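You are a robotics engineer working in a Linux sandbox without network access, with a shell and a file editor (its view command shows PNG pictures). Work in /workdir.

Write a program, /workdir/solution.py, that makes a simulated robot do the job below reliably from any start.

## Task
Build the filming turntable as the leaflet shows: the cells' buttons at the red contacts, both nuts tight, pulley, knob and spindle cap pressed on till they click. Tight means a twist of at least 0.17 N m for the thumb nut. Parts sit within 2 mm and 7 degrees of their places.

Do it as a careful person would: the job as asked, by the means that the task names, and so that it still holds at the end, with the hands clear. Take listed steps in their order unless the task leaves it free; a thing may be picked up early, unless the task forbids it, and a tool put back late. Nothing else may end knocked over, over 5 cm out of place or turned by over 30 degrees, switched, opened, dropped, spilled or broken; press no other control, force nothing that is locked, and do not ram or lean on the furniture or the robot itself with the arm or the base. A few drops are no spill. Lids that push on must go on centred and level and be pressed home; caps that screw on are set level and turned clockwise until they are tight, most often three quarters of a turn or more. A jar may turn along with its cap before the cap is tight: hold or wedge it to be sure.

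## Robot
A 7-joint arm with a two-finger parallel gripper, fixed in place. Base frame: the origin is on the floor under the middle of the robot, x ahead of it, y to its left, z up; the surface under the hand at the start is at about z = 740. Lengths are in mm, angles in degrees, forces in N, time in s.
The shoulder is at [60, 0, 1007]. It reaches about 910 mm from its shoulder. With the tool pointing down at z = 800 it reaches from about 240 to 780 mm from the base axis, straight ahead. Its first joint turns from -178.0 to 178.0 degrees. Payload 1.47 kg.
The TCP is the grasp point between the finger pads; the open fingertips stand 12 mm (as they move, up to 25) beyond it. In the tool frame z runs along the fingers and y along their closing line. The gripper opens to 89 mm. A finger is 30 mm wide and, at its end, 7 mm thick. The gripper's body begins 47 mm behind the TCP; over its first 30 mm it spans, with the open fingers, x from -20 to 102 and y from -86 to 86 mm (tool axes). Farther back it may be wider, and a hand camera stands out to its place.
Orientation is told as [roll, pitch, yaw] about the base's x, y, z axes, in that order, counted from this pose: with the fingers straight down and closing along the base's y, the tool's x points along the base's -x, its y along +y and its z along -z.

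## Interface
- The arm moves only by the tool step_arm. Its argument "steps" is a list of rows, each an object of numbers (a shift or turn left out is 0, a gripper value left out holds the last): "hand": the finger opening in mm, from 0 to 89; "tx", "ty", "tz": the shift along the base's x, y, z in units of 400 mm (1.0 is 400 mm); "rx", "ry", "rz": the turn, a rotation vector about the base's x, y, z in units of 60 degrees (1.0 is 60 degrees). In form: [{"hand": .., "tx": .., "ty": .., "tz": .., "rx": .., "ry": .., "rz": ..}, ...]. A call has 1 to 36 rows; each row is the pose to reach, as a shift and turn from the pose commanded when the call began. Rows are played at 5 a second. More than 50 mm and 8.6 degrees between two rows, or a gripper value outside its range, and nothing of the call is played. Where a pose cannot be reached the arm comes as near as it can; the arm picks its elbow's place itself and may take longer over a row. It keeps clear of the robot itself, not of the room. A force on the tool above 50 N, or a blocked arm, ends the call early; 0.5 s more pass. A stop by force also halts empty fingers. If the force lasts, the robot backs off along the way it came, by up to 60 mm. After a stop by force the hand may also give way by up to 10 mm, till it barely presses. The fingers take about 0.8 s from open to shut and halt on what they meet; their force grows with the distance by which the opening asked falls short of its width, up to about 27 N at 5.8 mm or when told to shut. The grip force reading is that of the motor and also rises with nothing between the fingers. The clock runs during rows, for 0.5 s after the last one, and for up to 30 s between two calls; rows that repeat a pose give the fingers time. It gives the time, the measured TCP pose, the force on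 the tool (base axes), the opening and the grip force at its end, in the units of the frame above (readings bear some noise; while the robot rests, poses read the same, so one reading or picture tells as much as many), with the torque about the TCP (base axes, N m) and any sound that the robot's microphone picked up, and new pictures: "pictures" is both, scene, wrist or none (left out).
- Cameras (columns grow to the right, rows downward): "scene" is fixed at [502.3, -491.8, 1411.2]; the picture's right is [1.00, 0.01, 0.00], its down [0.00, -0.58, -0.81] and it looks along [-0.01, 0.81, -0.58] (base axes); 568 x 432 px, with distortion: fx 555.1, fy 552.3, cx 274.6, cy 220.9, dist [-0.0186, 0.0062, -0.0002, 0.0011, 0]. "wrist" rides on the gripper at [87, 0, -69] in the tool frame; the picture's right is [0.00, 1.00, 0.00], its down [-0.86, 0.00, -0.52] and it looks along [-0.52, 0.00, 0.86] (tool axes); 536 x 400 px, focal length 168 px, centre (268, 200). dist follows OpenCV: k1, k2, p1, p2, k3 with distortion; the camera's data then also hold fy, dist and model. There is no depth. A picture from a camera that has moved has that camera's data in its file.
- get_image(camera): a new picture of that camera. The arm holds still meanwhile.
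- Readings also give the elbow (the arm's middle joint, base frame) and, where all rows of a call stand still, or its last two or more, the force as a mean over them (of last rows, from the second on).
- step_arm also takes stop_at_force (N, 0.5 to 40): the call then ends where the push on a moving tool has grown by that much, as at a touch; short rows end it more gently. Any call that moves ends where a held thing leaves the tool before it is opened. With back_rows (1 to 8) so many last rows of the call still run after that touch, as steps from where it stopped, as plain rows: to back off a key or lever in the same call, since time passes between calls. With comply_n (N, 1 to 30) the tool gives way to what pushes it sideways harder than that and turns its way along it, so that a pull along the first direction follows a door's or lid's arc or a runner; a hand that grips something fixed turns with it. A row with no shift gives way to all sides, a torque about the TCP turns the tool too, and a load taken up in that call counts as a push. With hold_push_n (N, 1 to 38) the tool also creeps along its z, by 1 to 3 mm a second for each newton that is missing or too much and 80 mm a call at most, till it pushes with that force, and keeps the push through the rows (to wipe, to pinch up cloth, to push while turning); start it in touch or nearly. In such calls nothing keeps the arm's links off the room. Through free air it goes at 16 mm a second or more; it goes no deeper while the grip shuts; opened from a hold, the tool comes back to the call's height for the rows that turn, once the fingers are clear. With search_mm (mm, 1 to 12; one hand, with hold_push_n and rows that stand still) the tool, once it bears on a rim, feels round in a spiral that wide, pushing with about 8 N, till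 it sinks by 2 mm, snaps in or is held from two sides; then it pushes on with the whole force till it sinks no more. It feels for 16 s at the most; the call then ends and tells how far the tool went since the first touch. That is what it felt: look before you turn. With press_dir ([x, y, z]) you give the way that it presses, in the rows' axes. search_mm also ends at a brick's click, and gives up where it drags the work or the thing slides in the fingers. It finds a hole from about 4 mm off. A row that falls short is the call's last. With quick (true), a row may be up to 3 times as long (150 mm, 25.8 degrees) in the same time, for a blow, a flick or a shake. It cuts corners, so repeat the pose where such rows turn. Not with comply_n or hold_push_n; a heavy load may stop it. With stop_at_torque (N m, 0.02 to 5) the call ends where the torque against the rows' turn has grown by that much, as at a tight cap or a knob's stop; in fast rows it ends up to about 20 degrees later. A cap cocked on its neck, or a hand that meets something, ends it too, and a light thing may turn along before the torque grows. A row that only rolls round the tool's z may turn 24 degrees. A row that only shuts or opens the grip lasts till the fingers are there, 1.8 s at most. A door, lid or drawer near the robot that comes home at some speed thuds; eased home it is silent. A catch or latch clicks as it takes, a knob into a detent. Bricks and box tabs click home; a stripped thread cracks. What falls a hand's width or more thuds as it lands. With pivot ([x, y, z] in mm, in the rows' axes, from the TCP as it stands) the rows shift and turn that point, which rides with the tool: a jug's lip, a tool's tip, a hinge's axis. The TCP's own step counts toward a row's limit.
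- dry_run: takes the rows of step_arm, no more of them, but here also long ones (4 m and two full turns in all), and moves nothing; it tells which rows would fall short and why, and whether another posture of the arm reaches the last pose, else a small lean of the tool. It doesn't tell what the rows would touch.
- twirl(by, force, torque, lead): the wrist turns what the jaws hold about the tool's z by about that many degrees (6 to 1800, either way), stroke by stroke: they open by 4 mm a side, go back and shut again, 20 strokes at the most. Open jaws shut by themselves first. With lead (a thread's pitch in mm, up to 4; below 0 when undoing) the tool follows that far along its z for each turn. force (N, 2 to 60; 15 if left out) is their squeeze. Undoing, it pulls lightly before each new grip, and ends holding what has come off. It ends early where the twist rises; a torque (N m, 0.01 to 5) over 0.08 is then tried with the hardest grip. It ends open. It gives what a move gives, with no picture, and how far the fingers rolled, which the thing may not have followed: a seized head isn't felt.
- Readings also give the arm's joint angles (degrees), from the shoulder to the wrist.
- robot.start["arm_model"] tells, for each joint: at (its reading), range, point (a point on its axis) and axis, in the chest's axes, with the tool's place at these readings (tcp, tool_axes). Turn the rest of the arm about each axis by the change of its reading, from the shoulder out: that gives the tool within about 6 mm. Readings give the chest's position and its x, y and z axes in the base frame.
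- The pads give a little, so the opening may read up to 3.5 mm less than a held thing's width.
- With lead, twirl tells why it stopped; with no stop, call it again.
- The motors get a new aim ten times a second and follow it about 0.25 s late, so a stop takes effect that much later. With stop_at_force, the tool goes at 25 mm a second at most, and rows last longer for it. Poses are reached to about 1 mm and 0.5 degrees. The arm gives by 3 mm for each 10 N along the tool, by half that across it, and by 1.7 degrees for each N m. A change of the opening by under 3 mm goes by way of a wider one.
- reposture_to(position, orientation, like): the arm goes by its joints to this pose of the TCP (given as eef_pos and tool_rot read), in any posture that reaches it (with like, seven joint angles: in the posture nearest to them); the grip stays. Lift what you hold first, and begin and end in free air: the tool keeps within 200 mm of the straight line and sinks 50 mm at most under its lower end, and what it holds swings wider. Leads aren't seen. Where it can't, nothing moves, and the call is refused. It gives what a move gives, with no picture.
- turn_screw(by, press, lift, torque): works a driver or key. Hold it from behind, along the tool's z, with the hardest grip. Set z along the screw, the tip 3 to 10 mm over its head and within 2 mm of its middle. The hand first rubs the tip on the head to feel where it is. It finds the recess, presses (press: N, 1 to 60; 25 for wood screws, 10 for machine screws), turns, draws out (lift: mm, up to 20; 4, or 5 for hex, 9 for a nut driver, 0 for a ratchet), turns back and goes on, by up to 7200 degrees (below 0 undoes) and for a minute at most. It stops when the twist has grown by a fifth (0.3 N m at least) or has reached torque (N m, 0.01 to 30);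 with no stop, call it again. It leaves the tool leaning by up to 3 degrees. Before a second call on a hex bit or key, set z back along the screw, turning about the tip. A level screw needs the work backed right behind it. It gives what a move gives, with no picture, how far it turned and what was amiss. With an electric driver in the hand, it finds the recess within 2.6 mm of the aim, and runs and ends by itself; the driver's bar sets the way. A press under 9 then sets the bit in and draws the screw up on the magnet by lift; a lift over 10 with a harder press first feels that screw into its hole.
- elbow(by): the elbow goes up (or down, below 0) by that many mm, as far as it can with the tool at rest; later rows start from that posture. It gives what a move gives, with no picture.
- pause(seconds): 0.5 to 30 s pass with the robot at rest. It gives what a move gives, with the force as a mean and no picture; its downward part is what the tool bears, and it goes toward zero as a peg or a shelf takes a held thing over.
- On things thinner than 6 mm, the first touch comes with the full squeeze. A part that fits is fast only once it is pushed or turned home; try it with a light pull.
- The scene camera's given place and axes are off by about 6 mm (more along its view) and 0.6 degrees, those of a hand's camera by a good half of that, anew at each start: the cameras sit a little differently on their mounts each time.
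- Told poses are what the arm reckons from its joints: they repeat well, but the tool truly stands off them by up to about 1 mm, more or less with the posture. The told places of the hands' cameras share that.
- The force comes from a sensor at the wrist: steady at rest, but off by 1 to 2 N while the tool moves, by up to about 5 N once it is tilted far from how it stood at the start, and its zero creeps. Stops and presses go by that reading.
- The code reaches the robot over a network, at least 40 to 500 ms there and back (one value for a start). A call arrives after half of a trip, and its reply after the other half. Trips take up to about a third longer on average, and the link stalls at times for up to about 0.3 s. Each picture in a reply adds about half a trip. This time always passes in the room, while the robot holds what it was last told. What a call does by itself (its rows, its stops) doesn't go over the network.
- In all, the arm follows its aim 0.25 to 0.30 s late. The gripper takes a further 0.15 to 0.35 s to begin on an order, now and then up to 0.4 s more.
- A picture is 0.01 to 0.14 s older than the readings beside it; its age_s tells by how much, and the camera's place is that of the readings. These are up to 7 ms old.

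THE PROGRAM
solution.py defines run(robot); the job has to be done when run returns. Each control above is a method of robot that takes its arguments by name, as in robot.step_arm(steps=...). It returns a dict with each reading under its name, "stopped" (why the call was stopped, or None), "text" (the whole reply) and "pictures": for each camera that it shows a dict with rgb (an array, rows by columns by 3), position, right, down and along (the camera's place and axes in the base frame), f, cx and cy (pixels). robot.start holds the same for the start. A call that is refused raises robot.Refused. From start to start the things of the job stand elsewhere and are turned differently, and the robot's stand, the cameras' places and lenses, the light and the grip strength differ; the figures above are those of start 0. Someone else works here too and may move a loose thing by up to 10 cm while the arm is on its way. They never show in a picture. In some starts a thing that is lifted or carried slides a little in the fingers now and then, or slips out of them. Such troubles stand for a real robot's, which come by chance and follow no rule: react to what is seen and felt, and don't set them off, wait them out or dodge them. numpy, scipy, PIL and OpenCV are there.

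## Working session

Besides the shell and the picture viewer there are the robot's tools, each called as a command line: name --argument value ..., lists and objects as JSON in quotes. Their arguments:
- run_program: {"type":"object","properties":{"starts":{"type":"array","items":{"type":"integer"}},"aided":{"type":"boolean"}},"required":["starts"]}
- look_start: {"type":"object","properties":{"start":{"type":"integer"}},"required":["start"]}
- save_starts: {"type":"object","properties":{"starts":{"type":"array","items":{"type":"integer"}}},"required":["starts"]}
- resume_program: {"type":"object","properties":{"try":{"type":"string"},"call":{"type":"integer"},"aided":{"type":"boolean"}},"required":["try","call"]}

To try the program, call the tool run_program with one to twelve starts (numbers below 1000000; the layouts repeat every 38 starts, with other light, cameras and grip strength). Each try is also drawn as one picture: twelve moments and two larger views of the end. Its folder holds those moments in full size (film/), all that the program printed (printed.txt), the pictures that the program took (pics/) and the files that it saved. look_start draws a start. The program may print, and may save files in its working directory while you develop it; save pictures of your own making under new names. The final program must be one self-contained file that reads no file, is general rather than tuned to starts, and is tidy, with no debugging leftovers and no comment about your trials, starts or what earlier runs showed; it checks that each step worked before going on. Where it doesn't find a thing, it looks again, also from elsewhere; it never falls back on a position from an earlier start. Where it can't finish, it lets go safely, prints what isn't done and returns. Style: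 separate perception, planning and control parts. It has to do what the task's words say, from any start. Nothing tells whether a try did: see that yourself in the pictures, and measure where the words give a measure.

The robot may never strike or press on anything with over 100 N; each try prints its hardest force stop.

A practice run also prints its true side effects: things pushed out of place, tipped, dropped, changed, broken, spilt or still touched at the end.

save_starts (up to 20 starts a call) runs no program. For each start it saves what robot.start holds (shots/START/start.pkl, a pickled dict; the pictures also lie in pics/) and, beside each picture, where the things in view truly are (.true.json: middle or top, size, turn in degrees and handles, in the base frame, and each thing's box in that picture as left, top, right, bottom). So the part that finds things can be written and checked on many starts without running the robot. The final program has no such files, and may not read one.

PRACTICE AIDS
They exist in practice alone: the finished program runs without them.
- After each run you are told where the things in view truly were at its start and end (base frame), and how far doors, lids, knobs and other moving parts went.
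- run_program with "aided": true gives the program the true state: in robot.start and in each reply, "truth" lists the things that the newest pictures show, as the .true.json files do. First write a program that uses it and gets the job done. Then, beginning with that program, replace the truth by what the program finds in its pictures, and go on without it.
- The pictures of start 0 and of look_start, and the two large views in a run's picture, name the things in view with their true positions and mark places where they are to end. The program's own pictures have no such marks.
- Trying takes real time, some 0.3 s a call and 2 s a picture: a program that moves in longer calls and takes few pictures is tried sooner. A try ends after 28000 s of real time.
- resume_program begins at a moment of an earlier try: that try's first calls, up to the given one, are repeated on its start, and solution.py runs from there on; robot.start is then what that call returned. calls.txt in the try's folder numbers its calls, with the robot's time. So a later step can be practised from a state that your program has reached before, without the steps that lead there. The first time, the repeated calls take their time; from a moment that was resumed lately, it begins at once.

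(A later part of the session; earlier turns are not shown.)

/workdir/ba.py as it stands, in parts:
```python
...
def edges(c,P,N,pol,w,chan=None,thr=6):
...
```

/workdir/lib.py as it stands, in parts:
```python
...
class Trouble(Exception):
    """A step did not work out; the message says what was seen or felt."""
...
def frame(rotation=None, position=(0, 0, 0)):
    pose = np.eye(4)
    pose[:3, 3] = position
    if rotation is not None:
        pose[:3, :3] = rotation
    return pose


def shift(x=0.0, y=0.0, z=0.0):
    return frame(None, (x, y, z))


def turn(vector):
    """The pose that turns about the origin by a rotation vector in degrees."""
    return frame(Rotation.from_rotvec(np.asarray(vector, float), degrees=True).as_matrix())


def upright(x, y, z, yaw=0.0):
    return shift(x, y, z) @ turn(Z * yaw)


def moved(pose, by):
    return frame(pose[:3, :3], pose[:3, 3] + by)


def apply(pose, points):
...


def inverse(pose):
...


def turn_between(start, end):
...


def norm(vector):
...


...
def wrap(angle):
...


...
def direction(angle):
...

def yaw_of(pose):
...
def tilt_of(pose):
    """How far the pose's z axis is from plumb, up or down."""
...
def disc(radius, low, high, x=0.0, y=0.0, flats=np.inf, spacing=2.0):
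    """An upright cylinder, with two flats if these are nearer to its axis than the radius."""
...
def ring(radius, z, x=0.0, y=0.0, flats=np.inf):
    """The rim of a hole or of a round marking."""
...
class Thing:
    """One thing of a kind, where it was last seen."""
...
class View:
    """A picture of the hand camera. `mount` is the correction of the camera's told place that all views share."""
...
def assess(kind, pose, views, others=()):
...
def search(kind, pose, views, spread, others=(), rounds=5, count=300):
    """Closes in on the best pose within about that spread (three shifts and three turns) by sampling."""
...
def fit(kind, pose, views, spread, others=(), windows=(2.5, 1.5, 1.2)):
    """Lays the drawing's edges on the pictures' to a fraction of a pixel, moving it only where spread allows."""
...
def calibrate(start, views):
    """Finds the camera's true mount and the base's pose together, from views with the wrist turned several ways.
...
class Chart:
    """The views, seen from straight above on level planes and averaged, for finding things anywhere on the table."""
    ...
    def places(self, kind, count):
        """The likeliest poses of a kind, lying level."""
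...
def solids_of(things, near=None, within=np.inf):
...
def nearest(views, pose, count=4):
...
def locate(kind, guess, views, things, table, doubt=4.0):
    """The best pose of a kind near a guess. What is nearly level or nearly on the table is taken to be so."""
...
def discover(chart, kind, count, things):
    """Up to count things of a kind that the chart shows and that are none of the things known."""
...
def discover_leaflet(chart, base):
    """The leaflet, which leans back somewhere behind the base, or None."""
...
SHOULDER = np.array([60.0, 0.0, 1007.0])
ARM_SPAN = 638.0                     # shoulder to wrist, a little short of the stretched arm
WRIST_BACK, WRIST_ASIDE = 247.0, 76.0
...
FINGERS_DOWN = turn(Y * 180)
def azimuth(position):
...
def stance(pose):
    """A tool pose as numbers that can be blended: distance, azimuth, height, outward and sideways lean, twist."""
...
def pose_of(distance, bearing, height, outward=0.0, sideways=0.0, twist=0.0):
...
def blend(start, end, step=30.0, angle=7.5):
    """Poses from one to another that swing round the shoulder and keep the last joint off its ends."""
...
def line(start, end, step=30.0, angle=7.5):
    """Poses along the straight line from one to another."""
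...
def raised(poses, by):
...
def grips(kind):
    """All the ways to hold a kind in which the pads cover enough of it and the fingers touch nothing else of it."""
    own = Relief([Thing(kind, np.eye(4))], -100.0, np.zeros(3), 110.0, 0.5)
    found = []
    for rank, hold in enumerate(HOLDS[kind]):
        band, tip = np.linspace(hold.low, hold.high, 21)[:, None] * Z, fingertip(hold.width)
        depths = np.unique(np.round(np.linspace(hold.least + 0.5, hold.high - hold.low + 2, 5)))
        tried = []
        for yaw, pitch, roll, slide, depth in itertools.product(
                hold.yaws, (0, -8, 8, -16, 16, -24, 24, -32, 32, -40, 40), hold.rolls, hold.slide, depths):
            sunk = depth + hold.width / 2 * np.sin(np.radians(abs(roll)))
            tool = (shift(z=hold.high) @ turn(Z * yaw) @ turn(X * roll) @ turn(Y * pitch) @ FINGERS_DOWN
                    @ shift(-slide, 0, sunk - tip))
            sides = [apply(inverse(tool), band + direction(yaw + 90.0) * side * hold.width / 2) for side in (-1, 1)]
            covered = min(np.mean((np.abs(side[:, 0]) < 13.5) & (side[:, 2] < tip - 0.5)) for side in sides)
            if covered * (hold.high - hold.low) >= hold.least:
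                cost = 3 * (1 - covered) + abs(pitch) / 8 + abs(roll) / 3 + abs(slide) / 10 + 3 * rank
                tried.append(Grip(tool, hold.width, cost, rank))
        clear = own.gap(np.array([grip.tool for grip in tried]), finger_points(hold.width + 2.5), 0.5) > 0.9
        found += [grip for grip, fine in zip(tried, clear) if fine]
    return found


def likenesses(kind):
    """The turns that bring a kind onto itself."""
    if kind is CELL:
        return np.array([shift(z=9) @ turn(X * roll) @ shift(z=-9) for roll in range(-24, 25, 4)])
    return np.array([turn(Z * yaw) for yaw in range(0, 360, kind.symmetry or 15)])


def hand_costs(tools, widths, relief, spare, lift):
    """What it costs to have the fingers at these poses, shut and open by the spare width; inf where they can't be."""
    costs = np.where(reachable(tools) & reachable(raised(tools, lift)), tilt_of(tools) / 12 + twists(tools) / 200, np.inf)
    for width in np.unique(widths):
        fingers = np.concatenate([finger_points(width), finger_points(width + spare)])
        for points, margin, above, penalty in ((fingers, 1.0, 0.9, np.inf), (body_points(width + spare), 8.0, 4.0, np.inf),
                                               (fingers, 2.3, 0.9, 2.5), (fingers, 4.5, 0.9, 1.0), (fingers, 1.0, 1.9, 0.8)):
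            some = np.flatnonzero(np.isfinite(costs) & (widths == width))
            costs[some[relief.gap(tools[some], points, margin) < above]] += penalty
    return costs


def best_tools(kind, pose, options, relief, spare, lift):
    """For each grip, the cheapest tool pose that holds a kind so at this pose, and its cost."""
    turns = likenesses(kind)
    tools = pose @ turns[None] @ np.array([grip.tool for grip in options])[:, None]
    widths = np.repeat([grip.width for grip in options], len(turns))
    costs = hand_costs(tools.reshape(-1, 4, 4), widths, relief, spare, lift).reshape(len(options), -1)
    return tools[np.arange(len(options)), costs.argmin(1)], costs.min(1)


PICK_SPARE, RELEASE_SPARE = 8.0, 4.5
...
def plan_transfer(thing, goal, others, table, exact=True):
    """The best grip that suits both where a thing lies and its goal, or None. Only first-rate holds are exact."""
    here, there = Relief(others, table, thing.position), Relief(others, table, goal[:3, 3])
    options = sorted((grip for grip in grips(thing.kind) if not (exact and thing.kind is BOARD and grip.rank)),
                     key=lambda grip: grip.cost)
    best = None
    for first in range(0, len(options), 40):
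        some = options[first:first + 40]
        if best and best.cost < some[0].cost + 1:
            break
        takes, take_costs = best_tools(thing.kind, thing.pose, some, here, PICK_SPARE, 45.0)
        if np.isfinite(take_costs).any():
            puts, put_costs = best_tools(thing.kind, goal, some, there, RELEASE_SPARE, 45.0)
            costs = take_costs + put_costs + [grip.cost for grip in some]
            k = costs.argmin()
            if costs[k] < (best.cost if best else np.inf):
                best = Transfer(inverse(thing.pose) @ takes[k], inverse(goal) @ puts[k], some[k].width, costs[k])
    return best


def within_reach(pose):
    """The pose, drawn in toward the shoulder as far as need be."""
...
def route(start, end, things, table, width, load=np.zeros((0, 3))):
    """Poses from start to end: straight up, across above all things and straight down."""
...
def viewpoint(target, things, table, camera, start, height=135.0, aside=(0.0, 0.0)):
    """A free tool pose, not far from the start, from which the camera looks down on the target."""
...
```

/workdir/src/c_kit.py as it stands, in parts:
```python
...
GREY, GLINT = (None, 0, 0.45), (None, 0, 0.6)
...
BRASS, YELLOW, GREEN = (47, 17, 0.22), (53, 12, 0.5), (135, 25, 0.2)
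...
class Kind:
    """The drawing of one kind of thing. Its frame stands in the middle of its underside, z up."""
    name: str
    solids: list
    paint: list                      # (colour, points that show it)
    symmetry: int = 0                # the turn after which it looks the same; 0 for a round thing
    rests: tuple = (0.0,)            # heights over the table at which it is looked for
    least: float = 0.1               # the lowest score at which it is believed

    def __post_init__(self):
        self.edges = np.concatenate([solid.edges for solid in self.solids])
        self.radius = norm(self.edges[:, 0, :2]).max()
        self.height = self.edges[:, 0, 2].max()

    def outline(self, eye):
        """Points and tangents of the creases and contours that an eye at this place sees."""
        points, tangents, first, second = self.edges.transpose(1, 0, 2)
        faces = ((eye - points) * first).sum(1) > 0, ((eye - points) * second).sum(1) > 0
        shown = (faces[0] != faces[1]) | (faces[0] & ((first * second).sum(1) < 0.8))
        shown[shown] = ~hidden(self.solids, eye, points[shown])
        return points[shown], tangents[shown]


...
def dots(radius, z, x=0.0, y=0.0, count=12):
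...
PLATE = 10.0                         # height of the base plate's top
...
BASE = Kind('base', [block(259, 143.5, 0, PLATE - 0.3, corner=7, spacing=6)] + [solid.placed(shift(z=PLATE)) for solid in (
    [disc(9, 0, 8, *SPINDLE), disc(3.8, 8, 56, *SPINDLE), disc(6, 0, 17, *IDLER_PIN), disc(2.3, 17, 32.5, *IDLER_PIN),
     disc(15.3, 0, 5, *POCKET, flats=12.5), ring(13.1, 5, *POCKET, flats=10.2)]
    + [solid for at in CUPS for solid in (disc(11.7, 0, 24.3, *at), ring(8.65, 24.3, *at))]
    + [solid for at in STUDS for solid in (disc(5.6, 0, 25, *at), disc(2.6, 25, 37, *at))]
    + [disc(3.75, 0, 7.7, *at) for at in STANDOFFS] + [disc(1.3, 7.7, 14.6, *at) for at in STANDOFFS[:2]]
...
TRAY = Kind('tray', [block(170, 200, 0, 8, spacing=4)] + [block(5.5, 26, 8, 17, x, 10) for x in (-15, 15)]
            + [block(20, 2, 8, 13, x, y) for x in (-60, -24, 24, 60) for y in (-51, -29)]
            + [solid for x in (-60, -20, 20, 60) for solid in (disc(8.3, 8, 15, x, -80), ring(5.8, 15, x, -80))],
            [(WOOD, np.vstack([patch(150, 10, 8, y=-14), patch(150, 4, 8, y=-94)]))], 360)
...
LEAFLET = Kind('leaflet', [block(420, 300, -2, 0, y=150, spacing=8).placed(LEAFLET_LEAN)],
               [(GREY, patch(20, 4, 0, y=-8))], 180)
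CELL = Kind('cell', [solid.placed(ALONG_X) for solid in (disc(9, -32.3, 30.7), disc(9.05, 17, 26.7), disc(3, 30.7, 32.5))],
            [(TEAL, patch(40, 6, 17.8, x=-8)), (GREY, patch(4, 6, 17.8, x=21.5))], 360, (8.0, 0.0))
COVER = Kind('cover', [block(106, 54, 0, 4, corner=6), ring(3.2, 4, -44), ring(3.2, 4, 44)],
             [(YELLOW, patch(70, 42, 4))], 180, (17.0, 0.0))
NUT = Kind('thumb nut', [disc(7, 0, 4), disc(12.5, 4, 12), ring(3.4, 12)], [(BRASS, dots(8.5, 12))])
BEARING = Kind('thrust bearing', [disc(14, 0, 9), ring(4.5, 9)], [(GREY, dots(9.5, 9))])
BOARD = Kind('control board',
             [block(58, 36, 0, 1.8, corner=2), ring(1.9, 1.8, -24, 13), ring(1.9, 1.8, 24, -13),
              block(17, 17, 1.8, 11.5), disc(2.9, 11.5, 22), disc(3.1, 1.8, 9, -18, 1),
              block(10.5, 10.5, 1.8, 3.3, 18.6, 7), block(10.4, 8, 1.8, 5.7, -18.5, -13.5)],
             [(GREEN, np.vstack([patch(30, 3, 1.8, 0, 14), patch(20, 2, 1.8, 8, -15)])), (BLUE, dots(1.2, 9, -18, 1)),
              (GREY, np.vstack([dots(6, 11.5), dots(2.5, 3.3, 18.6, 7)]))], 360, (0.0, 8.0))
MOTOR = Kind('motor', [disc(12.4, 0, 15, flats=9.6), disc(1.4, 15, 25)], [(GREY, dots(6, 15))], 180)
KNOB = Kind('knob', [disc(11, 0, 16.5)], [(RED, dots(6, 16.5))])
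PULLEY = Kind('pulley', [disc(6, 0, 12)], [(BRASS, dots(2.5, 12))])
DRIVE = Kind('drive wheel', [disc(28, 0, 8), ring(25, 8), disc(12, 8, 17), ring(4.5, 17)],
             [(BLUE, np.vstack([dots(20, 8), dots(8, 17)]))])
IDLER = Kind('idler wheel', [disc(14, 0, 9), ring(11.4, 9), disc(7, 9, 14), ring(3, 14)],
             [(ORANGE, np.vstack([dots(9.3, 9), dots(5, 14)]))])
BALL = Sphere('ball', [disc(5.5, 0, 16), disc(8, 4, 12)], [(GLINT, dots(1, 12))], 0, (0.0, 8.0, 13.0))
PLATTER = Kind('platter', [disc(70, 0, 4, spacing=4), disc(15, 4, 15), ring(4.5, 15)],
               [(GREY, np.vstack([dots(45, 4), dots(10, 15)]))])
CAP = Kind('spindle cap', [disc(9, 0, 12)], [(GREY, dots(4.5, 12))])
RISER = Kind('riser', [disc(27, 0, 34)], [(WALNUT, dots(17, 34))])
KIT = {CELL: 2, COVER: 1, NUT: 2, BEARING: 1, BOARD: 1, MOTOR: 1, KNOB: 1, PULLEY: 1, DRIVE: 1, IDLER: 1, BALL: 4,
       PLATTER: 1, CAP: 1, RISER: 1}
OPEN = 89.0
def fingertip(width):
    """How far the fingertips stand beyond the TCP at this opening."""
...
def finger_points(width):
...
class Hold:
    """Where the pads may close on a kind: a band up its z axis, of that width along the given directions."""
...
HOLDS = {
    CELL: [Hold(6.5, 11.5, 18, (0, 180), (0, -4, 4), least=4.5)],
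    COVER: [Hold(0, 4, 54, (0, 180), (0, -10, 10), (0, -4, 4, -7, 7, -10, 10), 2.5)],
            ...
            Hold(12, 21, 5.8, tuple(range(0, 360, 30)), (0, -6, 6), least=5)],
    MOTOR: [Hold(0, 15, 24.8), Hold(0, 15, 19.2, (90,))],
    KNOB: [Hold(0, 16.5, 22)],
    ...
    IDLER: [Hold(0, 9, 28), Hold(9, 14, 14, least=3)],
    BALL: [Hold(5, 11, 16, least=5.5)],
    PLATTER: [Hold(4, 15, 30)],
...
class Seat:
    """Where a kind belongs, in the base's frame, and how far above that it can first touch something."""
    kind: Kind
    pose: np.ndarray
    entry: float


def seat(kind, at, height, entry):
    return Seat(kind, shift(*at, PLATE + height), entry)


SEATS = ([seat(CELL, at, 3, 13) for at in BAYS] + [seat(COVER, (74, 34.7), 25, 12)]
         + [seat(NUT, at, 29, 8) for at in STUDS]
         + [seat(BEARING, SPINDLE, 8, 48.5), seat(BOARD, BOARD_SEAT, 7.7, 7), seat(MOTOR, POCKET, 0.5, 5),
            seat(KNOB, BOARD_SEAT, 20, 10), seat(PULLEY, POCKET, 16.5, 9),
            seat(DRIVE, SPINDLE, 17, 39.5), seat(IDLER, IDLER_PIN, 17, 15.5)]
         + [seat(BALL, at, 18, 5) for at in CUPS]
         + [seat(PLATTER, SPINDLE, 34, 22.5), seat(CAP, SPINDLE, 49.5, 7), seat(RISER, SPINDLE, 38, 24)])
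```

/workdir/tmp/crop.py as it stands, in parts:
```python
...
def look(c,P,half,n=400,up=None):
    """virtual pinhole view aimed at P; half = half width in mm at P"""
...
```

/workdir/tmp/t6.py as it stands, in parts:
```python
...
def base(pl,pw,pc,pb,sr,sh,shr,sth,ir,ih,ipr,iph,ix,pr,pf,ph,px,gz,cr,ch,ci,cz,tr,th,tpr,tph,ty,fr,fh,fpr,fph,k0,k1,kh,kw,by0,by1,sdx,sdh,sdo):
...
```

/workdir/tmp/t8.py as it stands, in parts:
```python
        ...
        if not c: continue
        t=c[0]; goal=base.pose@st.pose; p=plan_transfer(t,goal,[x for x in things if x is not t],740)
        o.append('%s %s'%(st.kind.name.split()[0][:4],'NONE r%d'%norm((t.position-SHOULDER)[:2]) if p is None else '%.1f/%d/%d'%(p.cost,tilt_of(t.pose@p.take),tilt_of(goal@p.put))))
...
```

```bash
cd /workdir; python3 - <<'E'
s=open('src/c_kit.py').read()
s=s.replace("CELL: [Hold(6.5, 11.5, 18, (0, 180), (0, -4, 4), least=4.5)]","CELL: [Hold(6.5, 11.5, 18, (0, 180), (0, -4, 4), least=3.9)]")
s=s.replace("MOTOR: [Hold(0, 15, 24.8), Hold(0, 15, 19.2, (90,))]","MOTOR: [Hold(0, 15, 24.8), Hold(0, 15, 19.2, (90,)), Hold(0, 15, 24.8, (-30, -15, 15, 30))]")
s=s.replace("BALL: [Hold(5, 11, 16, least=5.5)]","BALL: [Hold(4.5, 11.5, 16, least=6.4)]")
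s=s.replace('''    entry: float


def seat(kind, at, height, entry):
    return Seat(kind, shift(*at, PLATE + height), entry)''','''    entry: float
    drop: float                      # how far above the seat it is let go


def seat(kind, at, height, entry, drop=0.0):
    return Seat(kind, shift(*at, PLATE + height), entry, drop)''').replace("seat(BALL, at, 18, 5)","seat(BALL, at, 18, 5, 4)")
for k,v in (("BEARING = Kind('thrust bearing', [disc(14, 0, 9), ring(4.5, 9)], [(GREY, dots(9.5, 9))]",0.55),("CAP = Kind('spindle cap', [disc(9, 0, 12)], [(GREY, dots(4.5, 12))]",0.53)):
    assert k in s; s=s.replace(k,k+", least=%s"%v)
s=s.replace("least: float = 0.1  ","least: float = 0.33 ").replace("0, (0.0, 8.0, 13.0))","0, (0.0, 8.0, 13.0), 0.18)").replace("[(BRASS, dots(8.5, 12))])","[(BRASS, dots(8.5, 12))], least=0.3)")
open('src/c_kit.py','w').write(s)
s=open('src/f_plan.py').read()
s=s.replace("finger_points(hold.width + 2.5), 0.5)","finger_points(hold.width + 4.5), 0.5)")
s=s.replace("depths = np.unique(np.round(np.linspace(hold.least + 0.5, hold.high - hold.low + 2, 5)))","depths = np.linspace(hold.least + 0.8, hold.high - hold.low + 2, 5)")
s=s.replace('''def likenesses(kind):
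    """The turns that bring a kind onto itself."""
    if kind is CELL:
        return np.array([shift(z=9) @ turn(X * roll) @ shift(z=-9) for roll in range(-24, 25, 4)])
    return np.array([turn(Z * yaw) for yaw in range(0, 360, kind.symmetry or 15)])
''','''def own_turns(kind, any_yaw=False):
    """The turns that bring a kind onto itself; or all that keep it level."""
    if kind is CELL and not any_yaw:
        return np.array([shift(z=9) @ turn(X * roll) @ shift(z=-9) for roll in range(-24, 25, 4)])
    return np.array([turn(Z * yaw) for yaw in range(0, 360, 15 if any_yaw else kind.symmetry or 15)])
''').replace('''def best_tools(kind, pose, options, relief, spare, lift):
    """For each grip, the cheapest tool pose that holds a kind so at this pose, and its cost."""
    turns = likenesses(kind)
''','''def best_tools(pose, turns, options, relief, spare):
    """For each grip, the cheapest tool pose that holds a thing so at this pose or a turn of it, and its cost."""
''').replace("widths, relief, spare, lift).reshape","widths, relief, spare).reshape").replace("def hand_costs(tools, widths, relief, spare, lift):","def hand_costs(tools, widths, relief, spare):").replace("raised(tools, lift)","raised(tools, 45.0)")
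s=s.replace("best_tools(thing.kind, thing.pose, some, here, PICK_SPARE, 45.0)","best_tools(thing.pose, own_turns(thing.kind), some, here, PICK_SPARE)").replace("best_tools(thing.kind, goal, some, there, RELEASE_SPARE, 45.0)","best_tools(goal, own_turns(thing.kind, not exact), some, there, RELEASE_SPARE)")
open('src/f_plan.py','w').write(s)
E
sed -i 's/^ARM_SPAN = 638.0 /ARM_SPAN = 642.0 /' src/e_reach.py
cat > src/g_arm.py <<'E'


# ======================================================================================================================
# Control
# ======================================================================================================================

class Arm:
    """Plays poses on the robot and keeps its latest readings."""

    def __init__(self, robot):
        self.robot = robot
        self.mount = np.eye(4)
        self.read(robot.start)
        self.aim = self.pose
        self.camera = inverse(self.pose) @ self.view().told

    def read(self, reply):
        self.reply = reply
        rotation = Rotation.from_euler('xyz', reply['tool_rot'], degrees=True).as_matrix()
        self.pose = frame(rotation @ FINGERS_DOWN[:3, :3], reply['eef_pos'])
        self.width = reply['gripper_width']
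        self.force = np.array(reply['ft_force'])
        self.torque = np.array(reply['torque'])
        self.stopped = reply['stopped']
        log('    ', reply['time'], self.pose[:3, 3], 'w', self.width, 'F', self.force, 'T', self.torque, self.stopped or '', *re.findall(r'(?im)^.*(?:sound|heard|click|thud|reach|crack).*$', reply['text']))  #DEV

    def view(self):
        return View(self.reply['pictures']['wrist'], self.pose, self.width, self.mount)

    def rows(self, poses, hand=None):
        rows = []
        for pose in poses:
            values = np.concatenate([(pose[:3, 3] - self.aim[:3, 3]) / 400, turn_between(self.aim, pose) / 60])
            rows.append(dict(zip(('tx', 'ty', 'tz', 'rx', 'ry', 'rz'), values.tolist())))
            if hand is not None:
                rows[-1]['hand'] = float(np.clip(hand, 0, OPEN))
        return rows

    def play(self, poses, hand=None, **options):
        """One call of step_arm. Where it did not play out, the aim is taken from the reading."""
        self.read(self.robot.step_arm(steps=self.rows(poses, hand), **options))
        self.miss = norm(self.pose[:3, 3] - poses[-1][:3, 3])
        cut_short = self.stopped or 'hold_push_n' in options or 'out of reach' in self.reply['text']
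        self.aim = self.pose if cut_short else poses[-1]

    def follow(self, poses, hand=None, look=False):
        """Plays any number of poses through free air; returns the view from the last if asked to look."""
        poses = poses + poses[-1:] * 2
        while poses:
            count = 1
            while count < min(len(poses), 36) and norm(turn_between(self.aim, poses[count])) < 160:
                count += 1
            now, poses = poses[:count], poses[count:]
            self.play(now, hand, **({'pictures': 'wrist'} if look and not poses else {}))
            if self.stopped:
                raise Trouble('the arm was stopped: ' + self.stopped)
            if self.miss > 12:
                raise Trouble('the arm fell short of a pose')
        return self.view() if look else None

    def trim(self, goal, tolerance=0.3):
        """Brings the tool to a pose close by and takes out what the joints' friction leaves of the level error."""
        self.follow(line(self.aim, goal, 12.0))
        for _ in range(4):
            error = (goal[:3, 3] - self.pose[:3, 3]) * (1, 1, 0)
            if norm(error) < tolerance:
                break
            self.play([moved(self.aim, 0.7 * error)])

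    def lower(self, by, force, step):
        """Goes straight down in rows of that step till it is pushed back by that force; says whether it was."""
        poses = line(self.aim, raised(self.aim, -by), max(step, by / 35))
        self.play(poses, stop_at_force=force)
        return bool(self.stopped)

    def grip(self, hand):
        self.play([self.aim] * 2, hand)

    def raise_elbow(self):
        if abs(self.reply['joint angles'][4]) > 20:
            self.read(self.robot.elbow(by=150))
E
cat > src/h_job.py <<'E'


# ======================================================================================================================
# The job
# ======================================================================================================================

SEARCH_ORDER = (PLATTER, RISER, DRIVE, COVER, CELL, BOARD, IDLER, KNOB, NUT, BEARING, CAP, PULLEY, MOTOR, BALL)
TABLE_GUESS = 740.0


class Bench:
    """What is known of the things on the table, and the looks that keep it up to date."""

    def __init__(self, arm):
        self.arm = arm
        self.table = TABLE_GUESS
        self.base = None
        self.fixtures, self.loose, self.filled = [], [], []

    def things(self, without=None):
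        fitted = [Thing(seat.kind, self.base.pose @ seat.pose) for seat in self.filled]
        return [thing for thing in [self.base] + self.fixtures + fitted + self.loose if thing not in (None, without)]

    def go(self, pose, hand=None, look=False, load=np.zeros((0, 3))):
        width = self.arm.width if hand is None else max(hand, self.arm.width)
        self.arm.raise_elbow()
        return self.arm.follow(route(self.arm.aim, pose, self.things(), self.table, width, load), hand, look)

    def find_base(self):
        for bearing in (40, 0, 75, -35):
            views = [self.arm.follow(blend(self.arm.aim, pose_of(430, bearing, self.table + 270, 22), 42), OPEN, True)]
            chart = Chart(views, self.table, SHOULDER + 580 * direction(bearing), 450, 3.0)
            tried = [assess(BASE, search(BASE, pose, views, (6, 6, 10, 0, 0, 3)), views) for pose in chart.places(BASE, 3)]
            self.base = max(tried, key=lambda thing: thing.score)
            if self.base.score > BASE.least:
                return views[0]
        raise Trouble('the base is not to be seen')

    def set_up(self):
        """Finds the base, feels its height and calibrates the camera on it."""
        overview = self.find_base()
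        self.base.pose[2, 3] = self.table
        distance, bearing = stance(self.base.pose)[:2]
        views = [self.go(pose_of(distance - 75, bearing, self.table + 95, twist=twist), OPEN, True)
                 for twist in (-140, -70, 0, 70, 140)] + [overview]
        self.base = calibrate(self.base.pose, views)
        spot = stance(self.base.pose @ shift(25, -45))
        lean = max(0.0, (spot[0] - 690) / 4)
        pads = shift(-15 * np.sign(lean), 0, fingertip(4))
        above = pose_of(*spot[:2], self.table + PLATE + 12, lean) @ inverse(pads)
        self.go(above, 4)
        if not self.arm.lower(30, 4, 1.0):
            raise Trouble('the base is not felt where it is seen')
        self.table = self.base.pose[2, 3] = (self.arm.pose @ pads)[2, 3] - PLATE
        self.base = calibrate(self.base.pose, views)
        log('table', self.table, 'base', self.base.position, yaw_of(self.base.pose), self.base.score, 'mount', self.arm.mount[:3, 3])  #DEV
        return overview

    def station(self, along, across, height):
        bearing = azimuth(self.base.position)
        eye = self.base.position + direction(bearing - 90) * along + direction(bearing) * across
        return within_reach(pose_of(norm((eye - SHOULDER)[:2]) - 50, azimuth(eye), self.table + height - 97, 25))

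    def survey(self, overview):
        stations = [(along, -190) for along in (-330, -165, 0, 165, 330)] + [(along, -10) for along in (400, 230, 60, -130, -320)]
        views = [self.go(self.station(*place, 230), OPEN, True) for place in stations]
        chart = Chart(views + [overview], self.table, self.base.position, 560, 3.0)
        self.fixtures = [thing for thing in [discover_leaflet(chart, self.base)] if thing and thing.score > LEAFLET.least]
        self.fixtures += discover(chart, TRAY, 1, self.things())
        self.look_for_missing(Chart(views, self.table, self.base.position, 560))

    def look_for_missing(self, chart):
        for kind in SEARCH_ORDER:
            missing = KIT[kind] - sum(thing.kind is kind for thing in self.things())
            if missing > 0:
                found = discover(chart, kind, missing, self.things())
                self.loose += found
                log('  found', kind.name, missing, [(t.position, round(t.score, 2), round(tilt_of(t.pose))) for t in found])  #DEV

    def inspect(self, place):
        """Takes two close looks at a place and brings all loose things there up to date."""
        views = []
        for side in (-32, 32):
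            pose = viewpoint(place, self.things(), self.table, self.arm.camera, self.arm.aim, aside=(0, side))
            views.append(self.go(pose, OPEN, True))
        for thing in list(self.loose):
            if norm(thing.position - place) < 80 + thing.kind.radius and len(nearest(views, thing.pose)) == 2:
                seen = locate(thing.kind, thing.pose, views, self.things(thing), self.table)
                log('  seen', thing.kind.name, seen.position, seen.position - thing.position, round(seen.score, 2), round(tilt_of(seen.pose)))  #DEV
                thing.pose, thing.score = seen.pose, seen.score
                if seen.score < thing.kind.least:
                    self.loose.remove(thing)
        self.look_for_missing(Chart(views, self.table, place, 150))
        return views

    def refit_base(self, view, held=()):
        others = solids_of([thing for thing in self.things() if thing.kind in KIT] + list(held), self.base.pose, 150)
        pose = search(BASE, self.base.pose, [view], (3, 3, 0, 0, 0, 1), others, 3, 100)
        pose = fit(BASE, pose, [view], (2, 2, 2, 0, 0, 1), others)
        seen = assess(BASE, pose, [view], others)
        log('  base', pose[:3, 3] - self.base.position, round(wrap(yaw_of(pose) - yaw_of(self.base.pose)), 2), round(seen.score, 2))  #DEV
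        self.base.pose = upright(*pose[:2, 3], self.table, yaw_of(pose))


class Builder:
    def __init__(self, robot):
        self.arm = Arm(robot)
        self.bench = Bench(self.arm)

    def pick(self, thing, plan, views):
        arm, bench = self.arm, self.bench
        view = bench.go(raised(thing.pose @ plan.take, 30), plan.width + PICK_SPARE + 14, True)
        others = solids_of(bench.things(thing), thing.pose, 80)
        spread = (1, 1, 0, 0, 0, 1 * bool(thing.kind.symmetry))
        seen = assess(thing.kind, fit(thing.kind, thing.pose, [view], spread, others), [view], others)
        log('  last look', seen.position - thing.position, round(seen.score, 2))  #DEV
        thing.pose = fit(thing.kind, thing.pose, views + [view], spread, others, (1.5, 1.2))
        take = thing.pose @ plan.take
        arm.follow([arm.aim], plan.width + PICK_SPARE)
        arm.trim(raised(take, thing.kind.height + 2 if thing.kind.height < 20 else 20), 0.5)
        arm.lower(arm.pose[2, 3] - take[2, 3], 4, 2.5)
        log('  at take', apply(inverse(take), arm.pose[:3, 3]))  #DEV
        arm.grip(0)
        held = inverse(arm.pose) @ thing.pose
        log('  held', held[:3, 3], 'width', arm.width, plan.width)  #DEV
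        bench.loose.remove(thing)
        arm.follow(line(arm.aim, raised(arm.aim, 25), 6))
        return held

    def place(self, seat, plan, held, tilt):
        arm, bench, kind = self.arm, self.bench, seat.kind
        wanted = inverse(plan.take)
        error = (held[:3, 3] - wanted[:3, 3]) * (1, 0, 1)
        put = raised(seat.pose, seat.drop) @ plan.put @ shift(*-error)
        load = apply(held, kind.edges[::5, 0])
        view = bench.go(raised(bench.base.pose @ put, seat.entry + 14), None, True, load)
        bench.refit_base(view, [Thing(kind, arm.pose @ held)])
        goal = bench.base.pose @ put
        arm.trim(raised(goal, seat.entry + 2.5))
        log('  above', arm.pose[:3, 3] - goal[:3, 3])  #DEV
        first = min(seat.entry, 8) + 2.5
        stopped = arm.lower(first, 6, 1.2)
        if not stopped:
            stopped = arm.lower(max(arm.pose[2, 3] - goal[2, 3] - 4, 0.1), 8, 3) or arm.lower(9, 6, 1.0)
        log('  down', arm.pose[:3, 3] - goal[:3, 3], stopped)  #DEV
        if kind in (KNOB, PULLEY, CAP):
            arm.play([arm.aim] * 15, hold_push_n=22)
            log('  pressed', arm.pose[:3, 3] - goal[:3, 3], arm.reply['text'])  #DEV
        if kind is NUT:
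            for _ in range(2):
                arm.read(arm.robot.twirl(by=1500, force=30, torque=0.25, lead=1.0))
                arm.aim = arm.pose
                log('  twirled', arm.pose[:3, 3] - goal[:3, 3], arm.reply['text'])  #DEV
        arm.grip(plan.width + RELEASE_SPARE)
        view = arm.follow(line(arm.aim, raised(arm.aim, 45), 8), look=True)
        pose = bench.base.pose @ seat.pose
        others = solids_of(bench.things(), pose, 60)
        seen = assess(kind, fit(kind, pose, [view], (0, 0, 2, 0, 0, 0), others, (3, 2, 1.2)), [view], others)
        log('  check', seen.position - pose[:3, 3], round(seen.score, 2))  #DEV
        bench.filled.append(seat)

    def install(self, seat):
        bench = self.bench
        thing = min((thing for thing in bench.loose if thing.kind is seat.kind), key=lambda each: -each.score)
        views = bench.inspect(apply(thing.pose, Z * thing.kind.height / 2))
        plan = plan_transfer(thing, bench.base.pose @ raised(seat.pose, seat.drop), bench.things(thing), bench.table)
        log('  plan', plan.cost, stance(thing.pose @ plan.take), stance(bench.base.pose @ seat.pose @ plan.put), inverse(plan.take)[:3, 3])  #DEV
        self.place(seat, plan, self.pick(thing, plan, views), 0)

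    def build(self):
        self.bench.survey(self.bench.set_up())
        for seat in [SEATS[1], SEATS[0]] + SEATS[2:]:
            log('==', seat.kind.name)  #DEV
            dump(self)  #DEV
            self.install(seat)


def run(robot):
    Builder(robot).build()
E
cat > src/a_zdev.py <<'E'
import re, pickle  #DEV
np.set_printoptions(precision=2, suppress=True, linewidth=200)  #DEV
LOG = open('log.txt', 'a')  #DEV
def log(*a): print(*[round(float(x), 2) if isinstance(x, (float, np.floating)) else x for x in a], file=LOG, flush=True)  #DEV
def dump(b): pickle.dump(dict(table=b.bench.table, mount=b.arm.mount, base=b.bench.base.pose, fixtures=[(t.kind.name, t.pose, t.score) for t in b.bench.fixtures], loose=[(t.kind.name, t.pose, t.score) for t in b.bench.loose], filled=[[k for k, s in enumerate(SEATS) if s is f][0] for f in b.bench.filled], time=b.arm.reply['time']), open('state%02d.pkl' % len(b.bench.filled), 'wb'))  #DEV
E
cat > mk.sh <<'E'
#!/bin/bash
cd /workdir; cat src/[a-z]_*.py > lib.py; cp lib.py solution.py
E
./mk.sh; sed -i 's/goal=base.pose@st.pose;/goal=base.pose@raised(st.pose,st.drop);/' tmp/t8.py
export OMP_NUM_THREADS=1 OPENBLAS_NUM_THREADS=1; python3 -m tmp.t8 6 0 8 9  > tmp/o1 2>&1 & python3 -m tmp.t8 15 21 30 37 > tmp/o2 2>&1; wait; cat tmp/o1 tmp/o2 | cut -c1-420
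```

```text
{'cell': 330, 'cover': 1526, 'b nut': 275, 'aring': 275, 'board': 354, 'motor': 1650, 'knob': 275, 'ulley': 275, 'wheel': 280, 'ball': 275, 'atter': 79, 'e cap': 275, 'riser': 275} 2.2661800384521484
6 cell 1.7/0/0|cell 2.8/0/0|cove 0.8/0/0|thum 0.0/0/0|thum 0.0/0/0|thru 1.2/0/0|cont 2.5/0/0|moto 4.3/0/0|knob 1.0/0/0|pull 3.2/0/0|driv 0.7/0/0|idle 2.9/0/0|ball 0.3/0/0|ball 0.9/0/0|ball 0.2/0/0|ball 0.2/0/0|plat 0.9/0/0|spin 0.9/0/0|rise 0.0/0/0 14s
0 cell 1.7/0/0|cell 5.2/0/0|cove 7.8/23/23|thum 0.0/0/0|thum 0.0/0/0|thru 1.2/0/0|cont NONE r842|moto 4.1/0/0|knob 1.0/0/0|pull 3.2/0/0|driv 0.8/0/0|idle 2.6/0/0|ball NONE r748|ball 0.2/0/0|ball NONE r777|ball 4.2/8/8|plat 6.0/15/15|spin 0.9/0/0|rise 0.1/0/0 15s
8 cell 2.1/0/3|cell NONE r611|cove 5.2/7/7|thum 2.9/8/8|thum 2.9/7/8|thru 1.7/0/0|cont NONE r832|moto 4.2/0/0|knob 1.0/0/0|pull 3.2/0/0|driv 1.2/0/0|idle 2.6/0/0|ball 6.8/8/7|ball NONE r532|ball 0.2/0/0|ball 6.8/8/8|plat 3.8/8/7|spin 1.8/0/0|rise 1.0/0/0 13s
9 cell 1.7/0/0|cell NONE r663|cove NONE r779|thum 0.5/0/0|thum 1.0/0/0|thru 1.2/0/0|cont NONE r808|moto 4.3/0/0|knob 1.0/0/0|pull 3.2/0/0|driv 0.8/0/0|idle 2.6/0/0|ball 6.8/8/8|ball 4.2/8/8|ball NONE r776|ball NONE r800|plat 11.4/31/32|spin 0.9/0/0|rise 0.1/0/0 11s
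{'cell': 330, 'cover': 1526, 'b nut': 275, 'aring': 275, 'board': 354, 'motor': 1650, 'knob': 275, 'ulley': 275, 'wheel': 280, 'ball': 275, 'atter': 79, 'e cap': 275, 'riser': 275} 2.3411896228790283
15 cell 1.7/0/0|cell 2.8/0/0|cove 0.8/0/0|thum 0.1/0/0|thum 0.0/0/0|thru 1.2/0/0|cont NONE r550|moto 4.1/0/0|knob 1.1/0/0|pull 3.1/0/0|driv 0.8/0/0|idle 3.0/0/0|ball NONE r436|ball 0.2/0/0|ball 0.2/0/0|ball 0.1/0/0|plat 0.9/0/0|spin 0.9/0/0|rise 0.0/0/0 13s
21 cell 1.7/0/0|cell 4.4/0/20|cove 11.5/17/17|thum 0.1/0/0|thum 0.0/0/0|thru 1.2/0/0|cont 2.7/0/0|moto 18.0/16/16|knob 1.0/0/0|pull 3.2/0/0|driv 8.9/23/24|idle 2.6/0/0|ball 0.5/0/0|ball 0.2/0/0|ball 0.2/0/0|ball 0.2/0/0|plat 4.3/8/8|spin 0.9/0/0|rise 0.0/0/0 13s
30 cell NONE r741|cell NONE r702|cove NONE r818|thum 2.9/8/7|thum 4.3/8/7|thru 1.2/0/0|cont 2.3/0/0|moto 4.1/0/0|knob 1.0/0/0|pull NONE r891|driv 0.8/0/0|idle 3.0/0/0|ball NONE r811|ball NONE r772|ball NONE r767|ball NONE r945|plat 1.4/0/0|spin 0.9/0/0|rise 0.0/0/0 10s
37 cell 1.7/0/0|cell 2.7/0/0|cove 2.8/3/3|thum 0.3/0/0|thum 0.3/0/0|thru 1.2/0/0|cont 2.3/0/0|moto 4.0/0/0|knob 1.0/0/0|pull 3.2/0/0|driv 0.8/0/0|idle 3.0/0/0|ball 0.2/0/0|ball 0.4/0/0|ball 0.2/0/0|ball 4.2/8/8|plat 0.9/0/0|spin 0.9/0/0|rise 0.0/0/0 11s
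```

```bash
cd /workdir && ls && wc -l src/* && cat mk.sh && cat src/a_head.py src/a_zdev.py src/b_solid.py
```

```text
ba.py
ctl0.py
dev.py
geo.py
lib.py
log.txt
mk.sh
pics
runs
shots
solution.py
src
start0
tmp
   98 src/a_head.py
    5 src/a_zdev.py
   77 src/b_solid.py
  201 src/c_kit.py
  344 src/d_see.py
   59 src/e_reach.py
  176 src/f_plan.py
   81 src/g_arm.py
  179 src/h_job.py
 1220 total
#!/bin/bash
cd /workdir; cat src/[a-z]_*.py > lib.py; cp lib.py solution.py
"""Builds the filming turntable from its kit, in the leaflet's order.

The file has five parts: the drawings of the kit and of the hand, perception (edge models matched to the hand
camera's pictures), planning (grips, reach, clearance, paths), control (moves, touches, presses) and the job.
Lengths are in mm, angles in degrees, forces in N; poses are 4 x 4 matrices.
"""
import functools
import itertools
from dataclasses import dataclass, field

import cv2
import numpy as np
from scipy import ndimage
from scipy.optimize import least_squares
from scipy.spatial.transform import Rotation


class Trouble(Exception):
    """A step did not work out; the message says what was seen or felt."""


# ======================================================================================================================
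# Geometry
# ======================================================================================================================

X, Y, Z = np.eye(3)


def frame(rotation=None, position=(0, 0, 0)):
    pose = np.eye(4)
    pose[:3, 3] = position
    if rotation is not None:
        pose[:3, :3] = rotation
    return pose


def shift(x=0.0, y=0.0, z=0.0):
    return frame(None, (x, y, z))


def turn(vector):
    """The pose that turns about the origin by a rotation vector in degrees."""
    return frame(Rotation.from_rotvec(np.asarray(vector, float), degrees=True).as_matrix())


def upright(x, y, z, yaw=0.0):
    return shift(x, y, z) @ turn(Z * yaw)


def moved(pose, by):
    return frame(pose[:3, :3], pose[:3, 3] + by)


def apply(pose, points):
    return np.asarray(points, float) @ pose[:3, :3].T + pose[:3, 3]


def inverse(pose):
    return frame(pose[:3, :3].T, -pose[:3, :3].T @ pose[:3, 3])


def turn_between(start, end):
    return Rotation.from_matrix(end[:3, :3] @ start[:3, :3].T).as_rotvec(degrees=True)


def norm(vector):
    return np.linalg.norm(vector, axis=-1)


def unit(vector):
    return vector / np.maximum(norm(vector), 1e-9)[..., None]


def wrap(angle):
    return (angle + 180.0) % 360.0 - 180.0


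def heading(vector):
    return np.degrees(np.arctan2(vector[..., 1], vector[..., 0]))


def direction(angle):
    angle = np.radians(angle)
    return np.stack([np.cos(angle), np.sin(angle), np.zeros_like(angle)], -1)


def yaw_of(pose):
    return heading(pose[:3, 0])


def tilt_of(pose):
    """How far the pose's z axis is from plumb, up or down."""
    return np.degrees(np.arccos(np.clip(np.abs(pose[..., 2, 2]), 0, 1)))


def apart(a, b):
    """The level distance between two poses."""
    return norm(a[:2, 3] - b[:2, 3])
import re, pickle  #DEV
np.set_printoptions(precision=2, suppress=True, linewidth=200)  #DEV
LOG = open('log.txt', 'a')  #DEV
def log(*a): print(*[round(float(x), 2) if isinstance(x, (float, np.floating)) else x for x in a], file=LOG, flush=True)  #DEV
def dump(b): pickle.dump(dict(table=b.bench.table, mount=b.arm.mount, base=b.bench.base.pose, fixtures=[(t.kind.name, t.pose, t.score) for t in b.bench.fixtures], loose=[(t.kind.name, t.pose, t.score) for t in b.bench.loose], filled=[[k for k, s in enumerate(SEATS) if s is f][0] for f in b.bench.filled], time=b.arm.reply['time']), open('state%02d.pkl' % len(b.bench.filled), 'wb'))  #DEV


# ======================================================================================================================
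# Drawings: convex solids and their edges
# ======================================================================================================================

@dataclass
class Solid:
    """A convex body: its bounding planes (normal, offset) and samples of its edges.

    An edge sample holds its point, its tangent and the normals of the two faces that meet there.
    A solid without planes is a mere marking."""
    planes: np.ndarray
    edges: np.ndarray

    def placed(self, pose):
        normals = self.planes[:, :3] @ pose[:3, :3].T
        edges = self.edges @ pose[:3, :3].T
        edges[:, 0] += pose[:3, 3]
        return Solid(np.column_stack([normals, self.planes[:, 3] + normals @ pose[:3, 3]]), edges)

    def pierce(self, starts, ways, grow=0.0):
        """Where the lines start + t * way enter and leave the solid, as two arrays of t."""
        room = self.planes[:, 3] + grow - starts @ self.planes[:, :3].T
        speed = ways @ self.planes[:, :3].T
        t = room / np.where(np.abs(speed) < 1e-9, 1e-9, speed)
        return np.where(speed <= -1e-9, t, -np.inf).max(-1), np.where(speed > -1e-9, t, np.inf).min(-1)


def prism(corners, low, high, spacing=2.0):
    """An upright solid over a convex outline, given anticlockwise."""
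    corners = np.column_stack([corners, np.zeros(len(corners))])
    sides = np.roll(corners, -1, 0) - corners
    tangents, lengths = unit(sides), norm(sides)
    normals = np.cross(tangents, Z)
    count = max(8, round(lengths.sum() / spacing))
    along = (np.arange(count) + 0.5) * lengths.sum() / count
    side = np.searchsorted(np.cumsum(lengths), along)
    rim = corners[side] + tangents[side] * (along - np.cumsum(lengths)[side] + lengths[side])[:, None]
    up = np.tile(Z, (count, 1))
    if low == high:
        return Solid(np.zeros((0, 4)), np.stack([rim + Z * high, tangents[side], up, 0 * up], 1))
    edges = [np.stack([rim + Z * z, tangents[side], normals[side], up * way], 1) for z, way in ((low, -1), (high, 1))]
    for z in np.arange(low + spacing / 2, high, spacing):
        edges.append(np.stack([corners + Z * z, np.tile(Z, (len(corners), 1)), np.roll(normals, 1, 0), normals], 1))
    planes = np.vstack([np.column_stack([normals, (normals * corners).sum(1)]), [0, 0, 1, high], [0, 0, -1, -low]])
    return Solid(planes, np.concatenate(edges))


def disc(radius, low, high, x=0.0, y=0.0, flats=np.inf, spacing=2.0):
    """An upright cylinder, with two flats if these are nearer to its axis than the radius."""
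    count = 16 if radius < 7 else 32
    corners = direction((np.arange(count) + 0.5) * 360 / count)[:, :2] * radius * (1 + 3.3 / count ** 2)
    corners[:, 0] = np.clip(corners[:, 0], -flats, flats)
    return prism(corners + (x, y), low, high, spacing)


def ring(radius, z, x=0.0, y=0.0, flats=np.inf):
    """The rim of a hole or of a round marking."""
    return disc(radius, z, z, x, y, flats)


def block(length, width, low, high, x=0.0, y=0.0, corner=0.0, spacing=2.0):
    angles = (np.arange(4)[:, None] * 90 + (np.linspace(0, 90, 5) if corner else [45])).ravel()
    signs = np.repeat([(1, 1), (-1, 1), (-1, -1), (1, -1)], len(angles) // 4, 0)
    corners = signs * (length / 2 - corner, width / 2 - corner) + corner * direction(angles)[:, :2]
    return prism(corners + (x, y), low, high, spacing)


def hidden(solids, eye, points):
    """Which of the points lie behind one of the solids, seen from the eye."""
    behind = np.zeros(len(points), bool)
    for solid in solids:
        if len(solid.planes):
            enter, leave = solid.pierce(eye, points - eye, -0.3)
            behind |= (enter < leave) & (enter < 1) & (leave > 0)
    return behind
```

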